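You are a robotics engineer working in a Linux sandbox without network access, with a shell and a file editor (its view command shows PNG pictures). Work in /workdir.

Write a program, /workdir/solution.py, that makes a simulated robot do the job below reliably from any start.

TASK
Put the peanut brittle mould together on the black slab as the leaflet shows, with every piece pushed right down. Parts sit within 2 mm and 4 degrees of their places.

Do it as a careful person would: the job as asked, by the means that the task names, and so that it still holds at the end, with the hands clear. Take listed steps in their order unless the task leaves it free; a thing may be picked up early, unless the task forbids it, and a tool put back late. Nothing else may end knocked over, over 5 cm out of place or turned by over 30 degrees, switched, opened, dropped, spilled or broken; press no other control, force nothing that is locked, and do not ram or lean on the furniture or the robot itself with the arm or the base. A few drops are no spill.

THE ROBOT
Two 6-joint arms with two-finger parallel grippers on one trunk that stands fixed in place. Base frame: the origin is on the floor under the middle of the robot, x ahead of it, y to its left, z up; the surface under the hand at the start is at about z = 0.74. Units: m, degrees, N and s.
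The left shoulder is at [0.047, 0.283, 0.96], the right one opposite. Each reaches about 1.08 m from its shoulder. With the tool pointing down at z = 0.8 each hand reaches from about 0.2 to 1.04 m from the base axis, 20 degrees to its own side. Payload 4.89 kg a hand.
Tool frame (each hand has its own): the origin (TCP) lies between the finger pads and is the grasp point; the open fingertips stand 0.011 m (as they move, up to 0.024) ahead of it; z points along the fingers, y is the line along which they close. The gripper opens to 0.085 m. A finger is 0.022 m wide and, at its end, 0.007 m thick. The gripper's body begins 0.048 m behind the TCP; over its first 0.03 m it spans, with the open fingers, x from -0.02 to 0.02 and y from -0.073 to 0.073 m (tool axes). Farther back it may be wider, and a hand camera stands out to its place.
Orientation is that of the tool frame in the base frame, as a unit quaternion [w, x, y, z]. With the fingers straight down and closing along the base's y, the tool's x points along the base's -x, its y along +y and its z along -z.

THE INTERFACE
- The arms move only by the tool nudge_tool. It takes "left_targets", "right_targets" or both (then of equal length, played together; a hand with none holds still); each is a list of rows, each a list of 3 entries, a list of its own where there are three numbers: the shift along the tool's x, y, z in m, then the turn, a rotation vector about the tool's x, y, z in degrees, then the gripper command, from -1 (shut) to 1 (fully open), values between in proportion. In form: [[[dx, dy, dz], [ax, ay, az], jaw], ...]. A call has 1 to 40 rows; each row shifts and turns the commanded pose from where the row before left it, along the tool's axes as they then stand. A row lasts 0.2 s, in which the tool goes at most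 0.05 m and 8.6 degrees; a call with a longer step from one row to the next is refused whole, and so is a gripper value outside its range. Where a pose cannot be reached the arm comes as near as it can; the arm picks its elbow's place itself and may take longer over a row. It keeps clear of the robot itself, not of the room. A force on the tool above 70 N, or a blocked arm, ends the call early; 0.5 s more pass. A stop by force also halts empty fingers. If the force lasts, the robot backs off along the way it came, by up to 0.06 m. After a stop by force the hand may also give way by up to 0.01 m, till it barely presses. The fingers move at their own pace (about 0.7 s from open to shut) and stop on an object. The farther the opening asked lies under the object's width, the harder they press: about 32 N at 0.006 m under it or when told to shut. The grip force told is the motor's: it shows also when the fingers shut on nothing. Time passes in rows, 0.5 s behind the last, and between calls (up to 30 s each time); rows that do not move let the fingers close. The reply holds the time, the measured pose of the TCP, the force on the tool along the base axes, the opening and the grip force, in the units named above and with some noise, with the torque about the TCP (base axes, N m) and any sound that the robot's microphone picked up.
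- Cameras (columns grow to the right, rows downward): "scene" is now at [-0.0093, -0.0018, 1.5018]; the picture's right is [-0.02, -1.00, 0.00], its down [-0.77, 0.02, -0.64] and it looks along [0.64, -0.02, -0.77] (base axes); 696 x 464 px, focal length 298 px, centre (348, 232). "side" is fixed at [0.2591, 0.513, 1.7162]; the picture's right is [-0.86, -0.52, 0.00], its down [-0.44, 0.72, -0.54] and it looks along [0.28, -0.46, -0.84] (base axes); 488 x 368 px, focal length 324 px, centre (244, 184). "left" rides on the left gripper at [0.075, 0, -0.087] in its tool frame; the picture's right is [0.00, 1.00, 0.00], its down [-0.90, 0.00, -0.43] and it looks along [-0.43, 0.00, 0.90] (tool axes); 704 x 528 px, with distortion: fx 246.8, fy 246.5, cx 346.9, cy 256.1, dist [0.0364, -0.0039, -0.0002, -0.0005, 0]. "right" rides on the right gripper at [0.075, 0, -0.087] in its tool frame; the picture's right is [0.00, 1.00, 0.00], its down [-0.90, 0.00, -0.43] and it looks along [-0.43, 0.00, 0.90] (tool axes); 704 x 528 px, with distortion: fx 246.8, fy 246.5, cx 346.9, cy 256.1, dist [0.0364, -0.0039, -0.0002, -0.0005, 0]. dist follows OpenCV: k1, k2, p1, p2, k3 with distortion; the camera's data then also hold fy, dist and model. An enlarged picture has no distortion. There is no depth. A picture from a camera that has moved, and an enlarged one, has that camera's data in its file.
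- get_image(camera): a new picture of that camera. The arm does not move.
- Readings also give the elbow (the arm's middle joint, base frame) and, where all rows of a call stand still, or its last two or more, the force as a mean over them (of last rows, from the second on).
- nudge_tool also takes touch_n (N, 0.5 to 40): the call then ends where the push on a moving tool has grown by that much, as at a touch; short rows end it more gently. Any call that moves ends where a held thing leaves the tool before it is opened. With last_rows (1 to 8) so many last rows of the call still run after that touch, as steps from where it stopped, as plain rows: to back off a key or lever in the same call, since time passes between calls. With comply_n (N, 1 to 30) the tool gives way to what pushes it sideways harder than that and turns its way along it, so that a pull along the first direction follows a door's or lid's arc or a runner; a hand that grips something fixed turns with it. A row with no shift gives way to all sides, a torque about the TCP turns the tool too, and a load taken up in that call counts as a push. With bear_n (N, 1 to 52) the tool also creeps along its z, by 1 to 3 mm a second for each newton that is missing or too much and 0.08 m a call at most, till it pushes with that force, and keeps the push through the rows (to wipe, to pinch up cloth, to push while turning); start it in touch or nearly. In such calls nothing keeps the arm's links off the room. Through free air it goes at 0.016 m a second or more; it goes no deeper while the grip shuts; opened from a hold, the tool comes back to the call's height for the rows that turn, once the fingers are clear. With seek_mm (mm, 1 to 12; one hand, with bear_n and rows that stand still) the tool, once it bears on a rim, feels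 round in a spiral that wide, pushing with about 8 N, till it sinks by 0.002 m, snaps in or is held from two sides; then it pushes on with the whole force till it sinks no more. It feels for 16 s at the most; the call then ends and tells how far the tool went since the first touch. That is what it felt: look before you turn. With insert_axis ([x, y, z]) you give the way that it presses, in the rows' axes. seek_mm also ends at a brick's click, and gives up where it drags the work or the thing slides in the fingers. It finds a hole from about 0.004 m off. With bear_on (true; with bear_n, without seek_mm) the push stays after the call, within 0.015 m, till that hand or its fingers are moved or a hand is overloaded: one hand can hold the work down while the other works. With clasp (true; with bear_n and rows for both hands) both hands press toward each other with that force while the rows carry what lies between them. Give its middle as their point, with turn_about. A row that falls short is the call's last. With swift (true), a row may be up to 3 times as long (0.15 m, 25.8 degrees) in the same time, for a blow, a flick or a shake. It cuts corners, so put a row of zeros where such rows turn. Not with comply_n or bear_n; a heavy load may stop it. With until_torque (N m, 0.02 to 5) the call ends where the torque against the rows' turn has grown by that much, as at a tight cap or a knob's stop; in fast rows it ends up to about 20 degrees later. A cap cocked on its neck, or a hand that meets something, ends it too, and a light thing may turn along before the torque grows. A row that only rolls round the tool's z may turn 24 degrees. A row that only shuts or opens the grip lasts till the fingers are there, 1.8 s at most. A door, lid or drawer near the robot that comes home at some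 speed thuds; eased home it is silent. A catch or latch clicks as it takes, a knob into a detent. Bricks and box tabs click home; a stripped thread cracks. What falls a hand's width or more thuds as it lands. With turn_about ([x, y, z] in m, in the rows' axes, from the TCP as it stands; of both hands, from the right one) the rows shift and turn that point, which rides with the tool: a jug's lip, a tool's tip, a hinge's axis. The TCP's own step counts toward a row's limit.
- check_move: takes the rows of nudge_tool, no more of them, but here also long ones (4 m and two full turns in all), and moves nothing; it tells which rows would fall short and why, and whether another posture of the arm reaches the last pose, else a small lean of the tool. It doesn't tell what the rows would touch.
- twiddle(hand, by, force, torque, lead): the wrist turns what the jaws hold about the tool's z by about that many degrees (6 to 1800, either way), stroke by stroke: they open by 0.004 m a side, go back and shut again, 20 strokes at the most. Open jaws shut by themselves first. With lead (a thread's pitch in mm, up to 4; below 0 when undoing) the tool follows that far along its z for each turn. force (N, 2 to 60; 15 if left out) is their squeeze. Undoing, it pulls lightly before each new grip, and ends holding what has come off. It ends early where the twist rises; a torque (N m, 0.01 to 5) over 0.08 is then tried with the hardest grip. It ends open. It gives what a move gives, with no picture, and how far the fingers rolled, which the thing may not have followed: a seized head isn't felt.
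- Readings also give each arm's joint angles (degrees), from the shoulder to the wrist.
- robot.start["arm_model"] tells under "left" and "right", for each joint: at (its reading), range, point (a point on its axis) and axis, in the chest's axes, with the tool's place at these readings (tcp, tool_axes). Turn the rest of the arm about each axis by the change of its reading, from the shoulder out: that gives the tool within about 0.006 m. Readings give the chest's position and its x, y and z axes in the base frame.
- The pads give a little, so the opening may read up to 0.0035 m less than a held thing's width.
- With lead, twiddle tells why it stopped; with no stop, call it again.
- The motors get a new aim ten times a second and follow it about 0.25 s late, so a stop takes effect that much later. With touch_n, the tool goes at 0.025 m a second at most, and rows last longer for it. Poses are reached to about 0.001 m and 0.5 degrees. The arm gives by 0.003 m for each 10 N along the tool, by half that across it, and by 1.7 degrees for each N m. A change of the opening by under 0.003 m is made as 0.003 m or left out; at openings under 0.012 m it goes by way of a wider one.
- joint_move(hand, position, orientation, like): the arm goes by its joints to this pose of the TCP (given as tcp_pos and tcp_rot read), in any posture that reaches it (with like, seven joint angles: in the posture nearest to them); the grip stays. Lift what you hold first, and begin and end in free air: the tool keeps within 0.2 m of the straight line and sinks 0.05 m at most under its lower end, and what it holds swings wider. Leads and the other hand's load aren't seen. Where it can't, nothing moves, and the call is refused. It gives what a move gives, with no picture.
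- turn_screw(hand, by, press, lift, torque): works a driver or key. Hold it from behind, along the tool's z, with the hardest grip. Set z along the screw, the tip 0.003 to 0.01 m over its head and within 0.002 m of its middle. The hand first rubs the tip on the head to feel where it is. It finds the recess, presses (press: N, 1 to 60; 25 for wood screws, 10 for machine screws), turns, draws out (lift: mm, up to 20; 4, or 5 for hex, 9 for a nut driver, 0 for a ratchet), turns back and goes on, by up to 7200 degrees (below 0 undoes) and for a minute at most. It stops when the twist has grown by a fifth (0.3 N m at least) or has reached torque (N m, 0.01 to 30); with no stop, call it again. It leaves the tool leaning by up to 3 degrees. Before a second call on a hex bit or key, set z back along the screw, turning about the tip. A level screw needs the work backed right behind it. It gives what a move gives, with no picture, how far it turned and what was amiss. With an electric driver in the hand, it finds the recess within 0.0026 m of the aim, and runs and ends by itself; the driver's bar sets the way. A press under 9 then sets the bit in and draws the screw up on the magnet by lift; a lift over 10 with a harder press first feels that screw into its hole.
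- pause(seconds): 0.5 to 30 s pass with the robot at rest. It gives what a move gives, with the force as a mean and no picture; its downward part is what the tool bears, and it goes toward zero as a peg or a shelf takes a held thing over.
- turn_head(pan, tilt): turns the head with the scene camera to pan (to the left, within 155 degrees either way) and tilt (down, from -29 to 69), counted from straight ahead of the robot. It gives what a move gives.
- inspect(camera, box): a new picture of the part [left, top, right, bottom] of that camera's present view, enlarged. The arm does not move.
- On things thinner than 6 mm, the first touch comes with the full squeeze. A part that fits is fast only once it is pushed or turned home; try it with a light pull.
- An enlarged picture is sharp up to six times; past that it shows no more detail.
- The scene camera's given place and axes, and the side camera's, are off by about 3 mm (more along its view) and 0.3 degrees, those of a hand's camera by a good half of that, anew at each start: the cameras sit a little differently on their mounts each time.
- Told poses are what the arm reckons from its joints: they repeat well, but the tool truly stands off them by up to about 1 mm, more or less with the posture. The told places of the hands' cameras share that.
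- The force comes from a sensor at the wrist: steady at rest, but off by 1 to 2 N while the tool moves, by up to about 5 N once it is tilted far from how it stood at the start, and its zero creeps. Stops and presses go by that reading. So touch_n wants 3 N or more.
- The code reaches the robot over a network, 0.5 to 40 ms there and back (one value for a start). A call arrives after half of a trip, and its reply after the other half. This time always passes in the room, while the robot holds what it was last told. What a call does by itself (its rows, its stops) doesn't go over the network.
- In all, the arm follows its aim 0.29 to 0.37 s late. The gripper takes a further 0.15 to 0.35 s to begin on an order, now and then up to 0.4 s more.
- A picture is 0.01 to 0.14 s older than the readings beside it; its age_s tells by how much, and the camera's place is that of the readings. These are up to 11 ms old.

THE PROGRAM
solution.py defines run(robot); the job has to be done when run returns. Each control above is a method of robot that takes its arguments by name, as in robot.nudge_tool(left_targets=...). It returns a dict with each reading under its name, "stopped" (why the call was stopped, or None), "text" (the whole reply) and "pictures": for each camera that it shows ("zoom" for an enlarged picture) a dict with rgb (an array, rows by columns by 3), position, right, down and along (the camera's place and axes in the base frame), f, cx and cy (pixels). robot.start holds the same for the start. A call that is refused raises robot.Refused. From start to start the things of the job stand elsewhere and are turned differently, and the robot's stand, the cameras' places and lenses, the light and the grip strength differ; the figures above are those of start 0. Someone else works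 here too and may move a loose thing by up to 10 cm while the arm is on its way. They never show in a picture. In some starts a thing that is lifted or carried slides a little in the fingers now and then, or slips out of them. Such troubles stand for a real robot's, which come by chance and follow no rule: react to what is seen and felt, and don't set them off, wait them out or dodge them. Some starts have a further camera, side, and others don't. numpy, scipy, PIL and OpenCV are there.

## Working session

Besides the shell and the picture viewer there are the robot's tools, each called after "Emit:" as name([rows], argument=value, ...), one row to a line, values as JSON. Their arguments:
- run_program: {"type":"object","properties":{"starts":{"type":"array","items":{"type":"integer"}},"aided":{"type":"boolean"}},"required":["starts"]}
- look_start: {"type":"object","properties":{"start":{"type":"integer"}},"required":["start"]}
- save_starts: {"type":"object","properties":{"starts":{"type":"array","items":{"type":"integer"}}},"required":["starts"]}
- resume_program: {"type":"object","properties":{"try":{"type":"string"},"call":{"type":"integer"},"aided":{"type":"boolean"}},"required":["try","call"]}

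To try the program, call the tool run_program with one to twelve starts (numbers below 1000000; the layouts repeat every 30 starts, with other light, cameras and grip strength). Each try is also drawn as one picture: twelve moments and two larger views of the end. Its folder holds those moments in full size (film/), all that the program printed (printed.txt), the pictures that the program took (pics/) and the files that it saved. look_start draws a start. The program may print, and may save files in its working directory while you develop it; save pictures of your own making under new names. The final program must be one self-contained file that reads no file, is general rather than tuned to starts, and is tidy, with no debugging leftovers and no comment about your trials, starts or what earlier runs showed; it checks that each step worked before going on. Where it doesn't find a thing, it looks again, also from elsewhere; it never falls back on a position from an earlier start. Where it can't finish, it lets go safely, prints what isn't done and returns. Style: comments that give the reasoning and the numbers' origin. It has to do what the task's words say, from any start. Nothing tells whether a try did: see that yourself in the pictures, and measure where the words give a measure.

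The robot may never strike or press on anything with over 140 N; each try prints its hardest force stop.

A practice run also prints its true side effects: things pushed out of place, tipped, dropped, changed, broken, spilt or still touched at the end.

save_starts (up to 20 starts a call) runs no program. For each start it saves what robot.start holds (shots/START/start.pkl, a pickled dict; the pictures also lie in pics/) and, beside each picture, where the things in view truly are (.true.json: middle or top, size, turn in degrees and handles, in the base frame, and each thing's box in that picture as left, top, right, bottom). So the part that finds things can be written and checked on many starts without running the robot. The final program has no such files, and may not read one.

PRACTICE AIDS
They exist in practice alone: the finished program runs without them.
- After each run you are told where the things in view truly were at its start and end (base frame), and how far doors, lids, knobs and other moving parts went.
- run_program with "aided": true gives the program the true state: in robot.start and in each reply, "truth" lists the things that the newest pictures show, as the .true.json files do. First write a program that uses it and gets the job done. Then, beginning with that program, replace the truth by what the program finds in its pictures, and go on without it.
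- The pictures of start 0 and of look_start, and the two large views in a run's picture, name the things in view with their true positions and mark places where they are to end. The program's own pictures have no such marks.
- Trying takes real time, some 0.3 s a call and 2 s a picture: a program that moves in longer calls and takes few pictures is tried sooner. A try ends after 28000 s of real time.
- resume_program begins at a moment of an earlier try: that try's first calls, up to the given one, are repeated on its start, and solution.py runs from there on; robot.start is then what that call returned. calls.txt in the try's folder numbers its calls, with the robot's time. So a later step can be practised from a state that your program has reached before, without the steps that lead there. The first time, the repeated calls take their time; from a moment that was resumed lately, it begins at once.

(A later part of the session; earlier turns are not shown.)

```bash
cd /workdir; cat dev/src/g_job.py
```

```text
# -------------------------------------------------------------------------------------- the job

# A sway across a piece, in rows, as parts of its width; and the steps in mm along a piece that
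# stands on a rim with both ends.  These reach 4 mm either way, as far as it may have slid in the fingers.
SWAY = (0, 0.5, 1, 1, 0.5, 0, -0.5, -1, -1, -0.5, 0)
SEARCH = (0, 2, -2, -2, -2, 2, 2, 2, 2, 0)
GIVE = 0.2 * MM   # sideways, of the arm and the fingers, for each N
FLUSH = 0.8 * MM  # how well the fingertips can tell a change of height
PROUD = 1.6 * MM  # and a height itself, with the arm's own error


class Job(Workplace):
    """The steps that put the pieces into the mould."""

    def __init__(self, robot):
        super().__init__(robot)
        self.prepared = False
        self.last_seen = {}  # for each kind of piece, where to look first for a missing one
        self.botched = []    # tool poses of grasps that failed

    # -------------------------------------------------------------------------------- picking up

    def best_grasp(self, piece, hand, dearest):
        """The cheapest grasp with room for the fingers that the arm can reach, if under `dearest`."""
        fixed = [part for part in self.obstacles(but=piece) if clearance([part], piece.boxes(), 0.2) < 0.2]
        above = hand.plan([pose((0.5, piece.centre[1] * 0.7, HIGH), DOWN)])
        out_of_reach = set()
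        for cost, hold, opening in grasps(piece, hand):
            if cost >= dearest:
                return None
            T, width = piece.T @ hold, width_between_pads(piece.shape, inverse(hold))
            key = (*hold[:3, :2].round(2).flat, hold[0, 3].round(3))
            if (key in out_of_reach or any(np.less(gap_between(T, other), (0.008, 20)).all() for other in self.botched[-3:])
                    or any(clearance(placed(T, gripper_boxes(gap) + [CAMERA_BOX]), fixed, 0.002) < MM for gap in (opening, width))):
                continue
            if above and hand.plan([T @ pose(-0.12 * Z), T, shifted(T, 0.07 * Z)], 0.08, (above[0][-1], above[1])):
                return cost, hold, opening
            out_of_reach.add(key)
        return None

    def stuck_in(self, piece):
        """The seat of a piece in whose notch a loose piece stands, if any."""
        return next((seat for seat, body in self.seated.items()
                     if clearance(piece.boxes(), [(body.T, body.shape.half)]) < -2 * MM), None)

    def choose(self, seat):
        """The piece that is in the way, or else easiest to bring to the seat, with hand and grasp."""
        best, dearest, shape = None, 80, seat.shape
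        pieces = [piece for piece in self.loose if piece.shape is shape]
        for piece in sorted(pieces, key=lambda piece: np.linalg.norm(piece.centre - self.slab.centre)):
            raised = placed(pose(6 * MM * Z), piece.boxes())
            covered = clearance(raised, [part for other in self.loose if other is not piece for part in other.boxes()] + [TABLE]) < -MM
            on_slab = clearance(piece.boxes(), [(self.slab.T, SLAB.half + (0, 0, 0.1))]) < 0
            stuck = self.stuck_in(piece)  # then the hand on that neighbour's side has to hold it down
            near = self.hand_for(piece.centre - (self.slab.T[:3, :3] @ stuck.T[:3, 3] if stuck else 0))
            for hand in (near,) if stuck else (near, self.other(near)):
                extra = (20 * covered + 30 * (not on_slab) + 2 * (hand is not near)
                         + 10 * np.linalg.norm(piece.centre - self.slab.centre))
                grasp = self.best_grasp(piece, hand, dearest - extra)
                if grasp:
                    last = hand if ready_for_seat(shape, inverse(grasp[1])) else self.other(hand)
                    cost = grasp[0] + extra + 12 * (not self.reaches(last, seat))
                    if cost < dearest:
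                        dearest, best = cost, (hand, piece, *grasp[1:])
        if best is None:
            self.botched = []
            raise Trouble(f"no {shape.name} can be " + ("got hold of" if pieces else "seen"), pieces[0].centre if pieces else None)
        log('choose', best[0].side, show(best[1]), 'cost', round(dearest, 1), 'hold', (best[2][:3, 3] / MM).round(), best[2][:3, 2].round(2), round(best[3], 3))
        return best

    def measure(self, hand, piece, sigma, reach):
        """Fit a piece in a new picture, and make sure that it is where it was thought to be."""
        other = self.other(hand)
        view = hand.look(envelope(piece, 0.012).corners, self.leaflet + placed(other.pose, gripper_boxes(other.gap)))
        keep('measure', [view], self)
        log('   measure', end=' ') or setattr(self, 'before', piece.T)
        fit([(piece, sigma)], [view], self.bodies(), reach)
        log(show(piece), 'moved', (apply(inverse(self.before), piece.centre) / MM).round(1), np.round([*support(piece, [view], self.bodies()), material(piece, [view], self.bodies())], 2))
        if support(piece, [view], self.bodies())[0] < 0.35 or not (other.held or material(piece, [view], self.bodies()) > 0.4):
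            raise Trouble(f"the {piece.shape.name} is not where it was", piece.centre)

    def take(self, hand, piece, hold, opening):
        """Close in on a piece, looking twice on the way since it may get moved, and shut on it."""
        hand.opening = FULL_GAP
        self.travel(hand, piece.T @ hold @ pose(-0.12 * Z), rest=2)
        self.measure(hand, piece, SURVEYED, 5 * MM)
        hand.opening = opening
        hand.move(piece.T @ hold @ pose(-0.035 * Z), rest=3)
        self.measure(hand, piece, (1, 1, 0.5, 0.3, 0.3, 0.5), 3 * MM)
        width = width_between_pads(piece.shape, inverse(hold))
        depth = np.abs(hold[:3, 2]) @ piece.shape.half + hold[:3, 3] @ hold[:3, 2] + fingertip(width)
        # The fingers grow longer as they shut; for flat steel they go down till they meet the ground.
        growth = fingertip(width) - fingertip(opening)
        goal = piece.T @ hold @ pose(Z * (growth + 7 * MM) * (depth < MM))
        hand.move(piece.T @ hold @ pose(-(depth + 4 * MM) * Z), touch_n=5)
        if hand.feel(goal[:3, 3] - hand.pose[:3, 3], 4):
            short = (inverse(hand.pose) @ piece.T @ hold)[2, 3]
            log('   touched, short by', round(short / MM, 1))
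            if short > 4 * MM:
                raise Trouble("the fingers met something on their way down", piece.centre)
            hand.shift(-hand.pose[:3, 2] * np.floor(growth / MM) * MM)
        hand.set_opening(0)
        log('   shut', hand.gap, (inverse(hand.pose) @ piece.T)[:3, 3].round(4))
        if not 0.5 * width < hand.gap < width + 2.5 * MM:
            raise Trouble(f"the fingers did not get the {piece.shape.name}", piece.centre)
        hand.held, hand.grip = piece, squared(inverse(hand.pose) @ piece.T)

    def pick(self, seat):
        self.search(seat.shape, self.last_seen[seat.shape])
        hand, piece, hold, opening = self.choose(seat)
        self.park(self.other(hand))
        self.botched.append(piece.T @ hold)
        try:
            self.take(hand, piece, hold, opening)
        finally:  # it is in the hand now, or has to be looked for anew
            self.loose.remove(piece)
        stuck = self.stuck_in(piece)
        if stuck:  # the fits are snug enough to lift the whole mould
            self.hold_flat(self.other(hand), stuck)
        self.lift(hand)
        if stuck:
            self.other(hand).shift(0.03 * Z)
        self.botched.pop()
        return hand

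    def lift(self, hand):
        rise = max(CARRY_Z - hand.held.corners[:, 2].min(), 0.02)
        if hand.shift(rise * Z, step=0.012):
            raise Trouble(f"the {hand.held.shape.name} does not come free", hand.held.centre)

    def set_down(self, hand):
        """Press the held piece on a free bit of table, which also squares it in the fingers."""
        piece, fixed = hand.held, self.obstacles()
        spots = [pose((*self.slab.centre[:2] + (dx, dy * hand.outward), hand.pose[2, 3]), pointing(yaw_of(hand.pose[:3, :3])))
                 for dx in (-0.19, -0.23) for dy in (0.05, 0.15, -0.05, 0.25)]
        drop = apply(spots[0] @ hand.grip, CORNERS * piece.shape.half)[:, 2].min() - TABLE_Z
        self.travel(hand, *sorted(spots, key=lambda spot: -clearance(placed(shifted(spot, -drop * Z), hand.boxes()), fixed[1:], 0.015)))
        hand.shift(-(drop - 0.02) * Z, step=0.012)
        if not hand.feel(-0.03 * Z, 14) or piece.corners[:, 2].min() > TABLE_Z + 0.012:
            raise Trouble("the table does not feel free where it looked so", piece.centre)
        R = piece.T[:3, :3]
        axis = np.abs(R[2]).argmax()
        piece.T = pose((*piece.centre[:2], TABLE_Z + piece.shape.half[axis]), swing(R[:, axis] * np.sign(R[2, axis]), Z) @ R)
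        log('   set down', ((inverse(hand.grip) @ inverse(hand.pose) @ piece.T)[:3, 3] / MM).round(1))
        hand.grip = inverse(hand.pose) @ piece.T

    # ------------------------------------------------------------------------------ handing over

    def hand_over(self, giver):
        """Pass the piece on, a quarter turn nearer to being held by its top and its middle."""
        taker, piece = self.other(giver), giver.held
        shape, face, given = piece.shape, face_held(giver.grip), inverse(giver.grip)[0, 3]
        away = -np.copysign(1, given)
        if face[1]:
            faces, along = (Z, -Z) if shape is RAIL else (Z,), away * max(APART - abs(given), 0)
        else:
            faces, along = (Y, -Y), away * (APART + MM)
        self.park(taker)
        options = []
        for new, camera_side, spin in itertools.product(faces, (1, -1), (0, -15, 15, -30, 30)):
            # The piece points away from the robot and each hand leans 45 degrees to its own side.
            up, side = unit(face + new), unit(face - new) * giver.outward
            T = pose((self.slab.centre[0] - 0.13, self.slab.centre[1], TABLE_Z + 0.1),
                     turn(Z * spin) @ np.array([np.cross(side, up), side, up]))
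            hold = hold_on(shape, new, along, camera_side, DEEP if new[2] else 0.012)
            offer, accept = T @ inverse(giver.grip), T @ hold
            options.append((abs(spin) + (abs(yaw_of(offer[:3, :3])) + abs(yaw_of(accept[:3, :3]))) / 6, offer, accept, hold))
        for _, offer, accept, hold in sorted(options, key=lambda option: option[0]):
            if giver.plan([offer]) and taker.plan([accept @ pose(-0.12 * Z), accept]):
                break
        else:
            raise Trouble("the hands cannot meet")
        log('hand over', giver.side, face, round(given, 3), 'yaws', round(yaw_of(offer[:3, :3])), round(yaw_of(accept[:3, :3])))
        self.travel(giver, offer)
        self.take(taker, piece, hold, width_between_pads(shape, inverse(hold)) + 0.018)
        giver.held = None
        giver.set_opening(giver.gap + 0.016)
        giver.move(giver.pose @ pose(-0.08 * Z))
        self.park(giver)
        return taker

    # -------------------------------------------------------------------------------- putting in

    def target(self, seat):
        """Where a piece has to go: the pieces that take its ends have play of their own."""
        ideal = self.slab.T @ seat.T
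        ends = apply(ideal, np.outer((-1, 1), seat.shape.half[0] * X))
        bearers = [(self.slab.T @ other.T, body) for other, body in self.seated.items() if other.shape is seat.bearer]
        for end in ends if bearers else ():
            place, body = min(bearers, key=lambda bearer: np.linalg.norm(bearer[0][:3, 3] - end))
            end[:] = apply(body.T @ inverse(place), end)
        return pose((*ends.mean(0)[:2], ideal[2, 3]), turn(Z * heading(ends[1] - ends[0])))

    def line_up(self, hand, seat):
        """The tool's pose with the piece right down in its seat, from one picture of both.

        The camera is in the piece's middle plane, so what counts most is seen best: how far the
        piece is to the side of its grooves.  Errors of arm and camera are the same for both.
        """
        piece, target = hand.held, self.target(seat)
        upright = [hand.grip @ twin for twin in twins(piece.shape) if (hand.grip @ twin)[2, 2] < 0]
        hand.grip = min(upright, key=lambda grip: abs(yaw_of((target @ inverse(grip))[:3, :3])))
        # The camera sees 0.12 m along the piece.  A near end is held back from its groove, so that
        # both show plainly; for a far end the hand goes on till the camera sees its place.
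        end = hand.grip[0, 3] + piece.shape.half[0]
        over = shifted(target, Z * (CARRY_Z + HEIGHT / 2 - target[2, 3])) @ inverse(hand.grip)
        self.travel(hand, over @ pose(X * (-0.012 if end < 0.1 else end - 0.095)), rest=2)
        view = hand.look(apply(hand.pose, patch(np.array([0.07, 0, 0.05]), (0.07, 0.09))), self.leaflet)
        keep('line_up', [view], self)
        told = view.T
        mould = list(self.seated.values()) if seat.bearer else [self.slab]
        others = self.bodies() + [envelope(piece, 2 * MM)]
        fit([(body, UNMOVED) for body in mould], [view], others, 3 * MM, [(view, ARM_ERROR)])
        met = np.concatenate([edge_responses(body, [view], others)[0] for body in mould]).mean()
        to_told = told @ inverse(view.T)
        piece.T = inverse(to_told) @ hand.pose @ hand.grip
        log('   line up: arm', ((apply(to_told, piece.centre) - piece.centre) / MM).round(2), turn_of(to_told[:3, :3]).round(2), 'met', round(met, 2)) or setattr(self, 'before', piece.T)
        plain = piece.shape.wooden or end < 0.1  # the glints in steel slots are no guide lengthwise
        if plain:
            slide(piece, [view], 6 * MM)
        fit([(piece, (2 if plain else 0.1, 0.7, 1.5, 0.05, 0.3, 0.3))], [view], reach=1.5 * MM)
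        log('      in hand', (apply(inverse(self.before), piece.centre) / MM).round(2), turn_of((inverse(self.before) @ piece.T)[:3, :3]).round(2), np.round(support(piece, [view]), 2))
        if met < 0.4 or support(piece, [view])[0] < 0.3:
            raise Trouble(f"the {piece.shape.name} or its seat does not show as it should", self.slab.centre)
        hand.grip = inverse(hand.pose) @ to_told @ piece.T
        return to_told @ target @ inverse(hand.grip)

    def enter(self, hand, rim):
        """From the pose `rim`, where the piece would stand on its guides, work it 2.5 mm into them.

        Its height would not tell that it is in, since it turns in the fingers if one end is
        blocked; only the load does.  A blocked piece is swayed sideways under that light load, and
        moved toward the end that is in.  The fits grip from 3 mm on, so it can still be lifted out.
        """
        for _ in range(2):  # the second move makes up for the arm's friction
            hand.move(shifted(rim, 2 * MM * Z), step=4 * MM, rest=3)
        unloaded = hand.load
        hand.shift(Z * (rim[2, 3] - 2.5 * MM - hand.pose[2, 3]), rest=4)
        for count, along in enumerate(SEARCH):
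            force, torque = hand.load - unloaded
            # How much more the camera's end bears than the other one, in N.
            lever = hand.grip[:3, 3] + HEIGHT / 2 * Z
            uneven = (torque - np.cross(lever, force))[1] / hand.held.shape.half[0]
            log('   enter', ((inverse(rim) @ hand.pose)[:3, 3] / MM).round(1), force.round(1), round(uneven, 1), true_held(self, hand))
            aside = GIVE * force * (1, 1, 0)
            if abs(uneven) - force[2] < 2.3:
                return aside
            if abs(uneven) > -0.5 * force[2]:
                along = -2 * np.sign(uneven)
            width = 3 if count else 2
            hand.play([hand.pose @ pose(aside + np.array([along, width * part, 0]) * MM) for part in SWAY], rest=4)
        raise Trouble(f"the {hand.held.shape.name} does not go in", self.slab.centre)

    def insert(self, hand, seat):
        """Feel the held piece into its guides, push it down in one stroke and let go of it."""
        piece, down = hand.held, self.line_up(hand, seat)
        # First it is stood beside its guides.  That squares it in the fingers and tells its height.
        first = seat.gates[0, 0]
        hand.move(down @ pose((*seat.gates[:, 1:].sum(0), -first - 8 * MM)), step=4 * MM, touch_n=6)
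        if not hand.feel(-0.017 * Z, 9, MM):
            raise Trouble(f"the {piece.shape.name} finds nothing to stand on", self.slab.centre)
        log('   landed', ((inverse(down) @ hand.pose)[:3, 3] / MM).round(1), turn_of((inverse(down) @ hand.pose)[:3, :3]).round(2), true_held(self, hand))
        down[2, 3] = hand.pose[2, 3] - first
        hand.shift(2 * MM * Z)
        for index, (height, *_) in enumerate(seat.gates):
            beside = np.array([*seat.gates[index + 1:, 1:].sum(0), -height])
            if index:
                hand.shift(Z * (down[2, 3] + height + 2 * MM - hand.pose[2, 3]), step=3 * MM)
            aside = self.enter(hand, pose((down @ pose(beside))[:3, 3], hand.pose[:3, :3]))
            down = down @ pose(((inverse(down) @ hand.pose)[0, 3] + aside[0]) * X)
        # Pushed slowly, it sticks at each end in turn and levers the rails over on their pins.
        # The 4 mm beyond the seat make some 13 N in the arm's give; at 18 N it would slide in the fingers.
        stroke = Z * (down[2, 3] - 4 * MM - hand.pose[2, 3])
        hand.play([shifted(hand.pose @ pose(aside), stroke * part) for part in (0.5, 1)], rest=1)
        log('   pushed to', ((inverse(down) @ hand.pose)[:3, 3] / MM).round(1), hand.readings[hand.side + '_wrist_force'], true_held(self, hand))
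        piece.T, hand.held = self.target(seat), None
        self.seated[seat] = piece
        hand.set_opening(hand.gap + 0.013)
        hand.shift(0.045 * Z)

    # ----------------------------------------------------------------------------- pressing down

    def poise(self, hand, seat, along, height):
        """Take the shut fingertips over a piece, square across it; returns the TCP's z on its top."""
        place = self.slab.T @ seat.T
        tip = apply(place, (along, 0, HEIGHT / 2 + fingertip(0)))
        yaw = wrap(heading(place[:3, 1]) + 45 * hand.outward, 180) - 45 * hand.outward  # camera not inward
        hand.opening = 0
        self.travel(hand, *(pose(tip + height * Z, pointing(yaw + more)) for more in (0, 180)), rest=3)
        if hand.gap > 1.5 * MM:
            hand.set_opening(0)
        return tip[2]

    def press(self, hand, seat, along=0.0, start=0.035):
        """Touch a piece lightly, then press it, till that no longer moves it.

        Returns how far it stands above its place at the first and at the last light touch.
        """
        top = self.poise(hand, seat, along, start)

        def sink(force, step):
            hand.feel(Z * (top - 6 * MM - force * 0.3 * MM - hand.pose[2, 3]), force, step)
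            return hand.pose[2, 3] - top

        heights = []
        for force in (25, 40, 40):
            heights.append(sink(4, MM))
            pressed = sink(force, 1.5 * MM)
            log('   pressed', SEATS.index(seat), round(heights[-1] / MM, 1), round(pressed / MM, 1))
            hand.shift(max(heights[-1] - pressed, 0.012) * Z)
            if max(heights[-1] - pressed, pressed) < FLUSH:
                break
        return heights[0], heights[-1]

    def press_home(self, hand, seat):
        """Press on the middle, and if that is not enough near both ends; True if it is right down."""
        _, proud = self.press(hand, seat)
        if PROUD < proud < HEIGHT - 4 * MM:  # any higher, and it is not in its guides
            reach = seat.shape.half[0] - 0.032  # clear of the pieces that cross it
            proud = np.mean([self.press(hand, seat, along)[1] for along in (reach, -reach)])
        return abs(proud) < PROUD

    def hold_flat(self, hand, seat):
        """Bear on a wall's middle or on the near end of a rail; the push stays till the hand is moved."""
        place = (self.slab.T @ seat.T)[:3, :3]
        self.poise(hand, seat, 0.12 * hand.outward * np.sign(place[1, 0]) * (seat.shape is RAIL), 0.012)
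        # Straight down, but for 3 N outward, against the way that a rail tips.
        wanted = hand.load[0] + place @ (0, 3, 0) @ hand.pose[:3, :3]
        hand.feel(-0.02 * Z, 5, MM)
        log('   hold', SEATS.index(seat), hand.side, end=' ') or setattr(self, 'before', hand.pose)
        aside = np.zeros(3)
        for _ in range(3):  # a push makes the arm bend sideways too
            hand.play([hand.pose @ pose(aside)], rest=5, bear_n=45, bear_on=True)
            aside = GIVE * (hand.load[0] - wanted) * (1, 1, 0)
            if np.linalg.norm(aside) < MM:
                break
        log('sank', round((self.before - hand.pose)[2, 3] / MM, 1), (hand.load[0] - wanted).round(1), _)

    def level(self, seats):
        """Press pieces down while the other hand holds first one rail flat, then the other.

        A piece sticks in a rail's groove, so pushing it down can leave that rail tipped on its
        pins, by up to 4 degrees.  With the rail held flat the piece's middle then stands 5 mm high.
        """
        for hand in self.inmost_first():
            self.travel(hand, pose((*self.slab.centre[:2] + (-0.02, 0.14 * hand.outward), TABLE_Z + 0.11), DOWN))
        for hand in self.hands:
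            holder = self.other(hand)
            own = [seat for seat in seats if self.hand_for(apply(self.slab.T, seat.T[:3, 3]) - MM * Y) is hand]
            if not own:
                continue
            for count, rail in enumerate(SEATS[:2] * 3):
                self.hold_flat(holder, rail)
                firsts, lasts = np.transpose([self.press(hand, seat, start=0.014) for seat in own])
                holder.shift(0.02 * Z)
                if count and max(firsts - lasts) < FLUSH and max(lasts) < PROUD:
                    break
            else:
                raise Trouble("the pieces do not stay down", self.slab.centre)

    # --------------------------------------------------------------------------------- the whole

    def prepare(self):
        self.spot_slab()
        for hand in self.hands:
            hand.calibrate()
        self.find_room(self.find_slab(self.left))
        self.find_slab(self.right)
        for side, shapes in ((-1, (WALL, SHORT)), (1, (RAIL, LONG))):
            place = self.slab.centre + (0.02, 0.36 * side, 0)
            self.last_seen.update(dict.fromkeys(shapes, place))
            self.survey(place, (0.2, 0.23))
        self.prepared = True

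    def install(self, seat):
        hand = next((hand for hand in self.hands if hand.held), None) or self.pick(seat)
        while not ready_for_seat(hand.held.shape, hand.grip):
            hand = self.hand_over(hand)
        if hand.held.shape is not seat.shape or not self.reaches(hand, seat):
            self.put_away(hand)  # an earlier piece has come out again, or it is for the other hand
            return
        self.park(self.other(hand))
        self.insert(hand, seat)
        if not self.press_home(hand, seat):
            del self.seated[seat]
            raise Trouble(f"the {seat.shape.name} is not right down", self.slab.centre)
        if seat.shape is WALL or not self.next_seat():
            self.level([other for other in self.seated if other.bearer is RAIL])
            self.park(self.other(hand))
        view = self.view(hand, self.slab.centre + (-0.02, 0, 0.27), self.slab.centre + 0.02 * Z, (0.11, 0.16))
        if self.check_mould([view]):
            raise Trouble("the mould is not as it should be", self.slab.centre)

    def put_away(self, hand):
        self.set_down(hand)
        self.loose.append(hand.held)
        hand.held = None
        self.back_off(hand)

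    def back_off(self, hand):
        if hand.pose[2, 3] < TABLE_Z + 0.2:
            hand.set_opening(min(max(hand.gap + 0.012 * (hand.opening == 0), hand.opening), FULL_GAP))
            hand.move(hand.pose @ pose(-0.07 * Z))

    def mend_mould(self):
        """Look at the mould from three sides; what looks off is pressed, and given up if it feels off."""
        hand = self.hand_for(self.slab.centre)
        self.find_slab(hand)
        views = self.survey(self.slab.centre, (0.15, 0.19))
        for seat in self.check_mould(views):
            self.seated[seat].T = self.slab.T @ seat.T
            if not self.press_home(hand, seat):
                del self.seated[seat]
                self.last_seen[seat.shape] = self.slab.centre
        for seat, piece in itertools.product(SEATS, list(self.loose)):
            if seat not in self.seated and piece.shape is seat.shape and np.less(self.misfit(piece, seat), (3.5 * MM, 0.022)).all():
                if self.press_home(hand, seat):
                    self.loose.remove(piece)
                    self.seated[seat], piece.T = piece, self.slab.T @ seat.T

    def recover(self, where):
        """Get the hands clear, and look again at the place of a trouble."""
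        for hand in sorted(self.hands, key=lambda hand: bool(hand.held)):
            if hand.held:
                self.lift(hand)
            else:
                self.back_off(hand)
        for hand in self.inmost_first():
            self.park(hand)
        if where is None:
            return
        holder = next((hand for hand in self.hands if hand.held), None)
        if holder and ready_for_seat(holder.held.shape, holder.grip):
            self.set_down(holder)
            self.lift(holder)
        if np.linalg.norm((where - self.slab.centre)[:2]) < 0.1:
            self.mend_mould()
        elif not holder:
            self.survey(where)

    def next_seat(self):
        return next((seat for seat in SEATS if seat not in self.seated), None)

    def assemble(self):
        """Work through the seats; a trouble is met by a new look and a new try, six times in a row."""
        trouble, tries, most = None, 0, 0
        while tries < 7:
            try:
                if not self.prepared:
                    self.prepare()
                elif trouble:
                    self.recover(getattr(trouble, "where", None))
                trouble = None
                if self.next_seat():
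                    self.install(self.next_seat())
                if len(self.seated) > most:
                    tries, most = -1, len(self.seated)
                if not self.next_seat():
                    self.mend_mould()
                if not self.next_seat():
                    return None
            except (Trouble, self.robot.Refused) as caught:
                log('TROUBLE', caught)
                trouble = caught
                if getattr(trouble, "where", None) is not None and self.prepared and self.next_seat():
                    self.last_seen[self.next_seat().shape] = trouble.where
            tries += 1
        return trouble or Trouble("a piece does not stay in its seat")

    def withdraw(self):
        """Lay down what is still held and take the hands away."""
        for hand in sorted(self.hands, key=lambda hand: bool(hand.held)):
            try:
                if hand.held:
                    self.lift(hand)
                    self.put_away(hand)
                else:
                    self.back_off(hand)
                if self.slab:
                    self.park(hand)
            except (Trouble, self.robot.Refused) as trouble:
                print(f"The {hand.side} hand could not withdraw: {trouble}")


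def run(robot):
    job = Job(robot)
    trouble = job.assemble()
    job.withdraw()
    if trouble:
        print(f"Not done, since {trouble}.  Not in the mould:",
              ", ".join(seat.shape.name for seat in SEATS if seat not in job.seated) or "nothing")
```

```bash
cd /workdir; cat dev/src/a_base.py dev/src/b_shapes.py
```

```text
"""Put the peanut brittle mould together on the slab, in the leaflet's order.

Every piece is found by fitting its edge model to hand camera pictures, picked up, stood upright
by a handover where it lies on its side, lined up over its seat while both hand cameras watch,
pushed down, and measured again.  Lengths are in metres, angles in degrees, poses 4x4 matrices.
"""
import itertools

import cv2
import numpy as np
from scipy.spatial.transform import Rotation

MM = 0.001
X, Y, Z = np.eye(3)


class Trouble(Exception):
    """A step did not work out; `where` is the place that needs a new look before the next try."""

    def __init__(self, what, where=None):
        super().__init__(what)
        self.where = where


# ------------------------------------------------------------------------------------- geometry

def unit(v):
    return v / np.linalg.norm(v, axis=-1, keepdims=True)


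def turn(vector):
    """Rotation matrix of a rotation vector in degrees."""
    return cv2.Rodrigues(np.radians(np.asarray(vector, float)))[0]


def turn_of(R):
    """Rotation vector in degrees of a rotation matrix."""
    return Rotation.from_matrix(R).as_rotvec(degrees=True)


def pose(p=(0, 0, 0), R=np.eye(3)):
    T = np.eye(4)
    T[:3, :3], T[:3, 3] = R, p
    return T


def inverse(T):
    return pose(-T[:3, :3].T @ T[:3, 3], T[:3, :3].T)


def apply(T, points):
    return np.asarray(points) @ T[:3, :3].T + T[:3, 3]


def shifted(T, by):
    """The pose T moved along the base axes."""
    return pose(by) @ T


def gap_between(A, B):
    """Distance and angle between two poses."""
    return np.linalg.norm(A[:3, 3] - B[:3, 3]), np.linalg.norm(turn_of(A[:3, :3].T @ B[:3, :3]))


def swing(a, b):
    """The smallest rotation that takes the unit vector a to b."""
    axis = np.cross(a, b)
    sine = np.linalg.norm(axis)
    return turn(axis / max(sine, 1e-12) * np.degrees(np.arctan2(sine, a @ b)))


def heading(v):
    return np.degrees(np.arctan2(v[1], v[0]))


def wrap(angle, period=360):
    return (angle + period / 2) % period - period / 2


DOWN = np.diag([-1.0, 1.0, -1.0])  # fingers down, the hand's camera on the robot's side


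def pointing(yaw=0.0, along=-Z):
    """Tool orientation: DOWN turned about the vertical, then swung to point along a direction."""
    return swing(-Z, unit(np.asarray(along, float))) @ turn(Z * yaw) @ DOWN


def yaw_of(R):
    """The yaw that `pointing` needs to give R."""
    return heading(swing(-Z, R[:, 2]).T @ -R[:, 0])


# --------------------------------------------------------------------------------------- shapes
# Sizes were measured in enlarged pictures of the parts.  In a piece's own frame x runs along it,
# y through its thickness and z up, as it stands in the mould.

TABLE_Z = 0.740
HEIGHT = 28 * MM                  # of every piece
PIN_X, PIN_Y, PIN_HEIGHT = 127 * MM, 73 * MM, 20 * MM
WALL_X, LONG_Y = 108.5 * MM, 21 * MM
SHORT_XS = 35 * MM * np.arange(-2, 3)
NARROW, WIDE = 4.2 * MM, 11.2 * MM  # slots: 0.6 mm of play to each side of a 3 or 10 mm piece


def box(centre, half, R=np.eye(3)):
    return pose(centre, R), np.array(half, float)


TABLE = box((0.6, 0, TABLE_Z - 0.1), (2, 2, 0.1))


class Shape:
    """A solid as boxes (for hiding and for collisions) and as points on its edges (for fitting).

    Each edge point has the edge's direction and the normals of the two faces that meet there.
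    """

    def __init__(self, name, half, wooden=False, rounding=0.0):
        self.name, self.half, self.wooden, self.rounding = name, np.array(half) * MM, wooden, rounding
        self.boxes = []
        self.edges = np.zeros((0, 4, 3))

    def add_edge(self, a, b, normal_a, normal_b):
        length = np.linalg.norm(b - a)
        # Short edges alone fix a piece lengthwise, so they get more points; corners are blurred.
        count = int(np.ceil(length / ((4 if length > 20 * MM else 1.5) * MM)))
        rim = min(0.3, (0.8 * MM + 1.5 * self.rounding) / length)
        rows = [[a + t * (b - a), unit(b - a), normal_a, normal_b] for t in np.linspace(rim, 1 - rim, count)]
        self.edges = np.concatenate([self.edges, rows])

    def add_circle(self, centre, radius, face, wall_sign):
        for angle in range(0, 360, 20):
            out = turn(Z * angle)[:, 0]
            row = [centre + radius * out, np.cross(Z, out), face, wall_sign * out]
            self.edges = np.concatenate([self.edges, [row]])

    def extrude(self, across, depth=0.0, upper=(), lower=()):
        """Build the solid from its outline in x and `across`, with (x, width) notches in two sides."""
        v, w = np.eye(3)[across], np.eye(3)[3 - across]
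        hx, hv, hw = self.half[0], self.half[across], self.half[3 - across]
        outline = []
        for side, notches in ((-1, lower), (1, upper)):  # anticlockwise
            outline.append((side * hx, side * hv))
            for x, width in sorted(notches, reverse=side > 0):
                first, last, floor = x + side * width / 2, x - side * width / 2, side * (hv - depth)
                outline += [(first, side * hv), (first, floor), (last, floor), (last, side * hv)]
            outline.append((-side * hx, side * hv))
        corners = np.array([x * X + y * v for x, y in outline])
        runs = unit(np.roll(corners, -1, axis=0) - corners)
        normals = np.outer(runs @ v, X) - np.outer(runs @ X, v)
        for i, a in enumerate(corners):
            b = corners[(i + 1) % len(corners)]
            for side in (-1, 1):
                self.add_edge(a + side * hw * w, b + side * hw * w, normals[i], side * w)
            if runs[i - 1] @ normals[i] > 0:  # inner corners hardly show
                self.add_edge(a - hw * w, a + hw * w, normals[i - 1], normals[i])
        cuts = np.unique(corners[:, 0])
        for first, last in zip(cuts, cuts[1:]):
            mid = (first + last) / 2
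            top, foot = (hv - depth * any(abs(mid - x) < width / 2 for x, width in notches)
                         for notches in (upper, lower))
            self.boxes.append(box(mid * X + (top - foot) / 2 * v,
                                  (last - first) / 2 * X + (top + foot) / 2 * v + hw * w))
        return self

    def add_racks(self, xs, y, thickness):
        """The four small blocks that hold a piece upright on a board, at each of the xs (all in mm)."""
        for x, a, b in itertools.product(xs, (-1, 1), (-1, 1)):
            self.boxes.append(box(np.array([x + a * (thickness / 2 + 3), b * y, 10.5]) * MM, np.array([2.5, 5, 5.5]) * MM))


def make_shapes():
    for_short = [(x, NARROW) for x in SHORT_XS]
    for_long = [(y, NARROW) for y in (-LONG_Y, LONG_Y)]
    for_walls = [(x, WIDE) for x in (-WALL_X, WALL_X)]
    rail = Shape("rail", (138, 10, 14), wooden=True).extrude(1, 6 * MM, upper=for_short + for_walls)
    wall = Shape("end wall", (68.4, 5, 14), wooden=True).extrude(2, HEIGHT / 2, upper=for_long)
    long = Shape("long divider", (121, 1.5, 14)).extrude(2, HEIGHT / 2, upper=for_short, lower=for_walls)
    short = Shape("short divider", (68.4, 1.5, 14)).extrude(2, HEIGHT / 2, lower=for_long)
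    slab = Shape("slab", (150, 100, 9), rounding=1.5 * MM).extrude(1)
    for a, b in itertools.product((-1, 1), repeat=2):
        rail.add_circle(a * PIN_X * X + b * HEIGHT / 2 * Z, 4.6 * MM, b * Z, -1)
    rail_board = Shape("rail board", (100, 150, 5), rounding=1.5 * MM).extrude(1)
    divider_board = Shape("divider board", (140, 85, 5), rounding=1.5 * MM).extrude(1)
    rail_board.add_racks((30, 74), 88, 3)
    divider_board.add_racks(range(-120, 37, 39), 52, 3)
    divider_board.add_racks((77, 119), 52, 10)
    return rail, wall, long, short, slab, rail_board, divider_board


RAIL, WALL, LONG, SHORT, SLAB, RAIL_BOARD, DIVIDER_BOARD = make_shapes()
PINS = [box((a * PIN_X, b * PIN_Y, SLAB.half[2] + PIN_HEIGHT / 2), (3.5 * MM, 3.5 * MM, PIN_HEIGHT / 2))
        for a, b in itertools.product((-1, 1), repeat=2)]
CORNERS = np.array(list(itertools.product((-1, 1), repeat=3)))


class Body:
    """A shape at a pose in the base frame."""

    def __init__(self, shape, T):
        self.shape, self.T, self.merit = shape, T, 0

    @property
    def centre(self):
        return self.T[:3, 3]

    @property
    def corners(self):
        return apply(self.T, CORNERS * self.shape.half)

    def boxes(self):
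        return placed(self.T, self.shape.boxes)


def envelope(body, margin):
    """A plain block round a body, to keep a fit away from that body's edges."""
    shape = Shape("envelope", (body.shape.half + margin) / MM)
    shape.boxes = [box((0, 0, 0), shape.half)]
    return Body(shape, body.T)


def fingertip(gap):
    """How far the fingertips stand ahead of the TCP: they swing on links 57.5 mm long."""
    return np.sqrt(0.0575 ** 2 - (gap / 2 - 0.0057) ** 2) - 0.033


def gripper_boxes(gap):
    """The gripper in its tool frame: the two pads first, then the links and the body."""
    tip, y = fingertip(gap), gap / 2

    def link(side, a, b, half_width, half_thickness):
        a, b = np.array([0, side * a[0], a[1]]), np.array([0, side * b[0], b[1]])
        run = unit(b - a)
        return box((a + b) / 2, (half_width, half_thickness, np.linalg.norm(b - a) / 2 + half_thickness / 2),
                   np.column_stack([X, np.cross(run, X), run]))

    knuckle = (y + 0.0255, tip - 0.051)
    elbow = (0.0555 + 0.08 * gap, -0.0635 - 0.28 * gap)
    boxes = [box((0, side * (y + 0.0035), tip - 0.019), (0.011, 0.0035, 0.019)) for side in (-1, 1)]
    for side in (-1, 1):
        boxes += [link(side, (y + 0.007, tip - 0.022), (y + 0.009, tip - 0.045), 0.009, 0.006),
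                  link(side, (y + 0.009, tip - 0.042), knuckle, 0.0135, 0.007),
                  link(side, knuckle, elbow, 0.0135, 0.007),
                  link(side, (y + 0.0075, tip - 0.0445), (0.0132, -0.0775), 0.0195, 0.006),
                  link(side, elbow, (0.03, -0.0835), 0.0135, 0.007)]
    return boxes + [box((0, 0, -0.08), (0.03, 0.04, 0.017)), box((0, 0, -0.16), (0.038, 0.04, 0.07))]


def make_pads():
    """The sharp edges of the fully open pads that the hand's camera sees, in the tool frame."""
    pads = Shape("pads", (11, 50, 26))
    for side in (-1, 1):
        for ends in (((-11, 42.8, -24), (-11, 42.8, 5)), ((11, 43.9, -24), (11, 43.9, 4)),
                     ((11, 49.35, -24), (11, 49.35, -3)), ((-5, 42.8, 11.3), (5, 42.8, 11.3)),
                     ((-10, 42.8, -26), (10, 42.8, -26))):
            pads.add_edge(*(np.array(ends) * (MM, side * MM, MM)), -side * Y, -side * Y)
    return pads


PADS = make_pads()


def placed(T, boxes):
    return [(T @ frame, half) for frame, half in boxes]


def clearance(these, those, enough=0.03):
    """The least gap between two sets of boxes, by separating axes; `enough` where it is wider."""
    (A, a), (B, b) = ([np.array(column) for column in zip(*boxes)] for boxes in (these, those))
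    between = B[None, :, :3, 3] - A[:, None, :3, 3]
    outside = (np.abs(np.einsum("ijk,jkl->ijl", between, B[:, :3, :3])) - b).max(-1)
    i, j = np.nonzero(outside - np.linalg.norm(a, axis=1)[:, None] < enough)
    if not len(i):
        return enough
    U, V = A[i, :3, :3].transpose(0, 2, 1), B[j, :3, :3].transpose(0, 2, 1)
    axes = np.concatenate([U, V, unit(np.cross(U[:, :, None], V[:, None]).reshape(-1, 9, 3) + 1e-9)], axis=1)
    span = sum((np.abs(axes @ W.transpose(0, 2, 1)) * half[:, None]).sum(-1) for W, half in ((U, a[i]), (V, b[j])))
    return min(enough, (np.abs((axes * between[i, j, None]).sum(-1)) - span).max(1).min())
```

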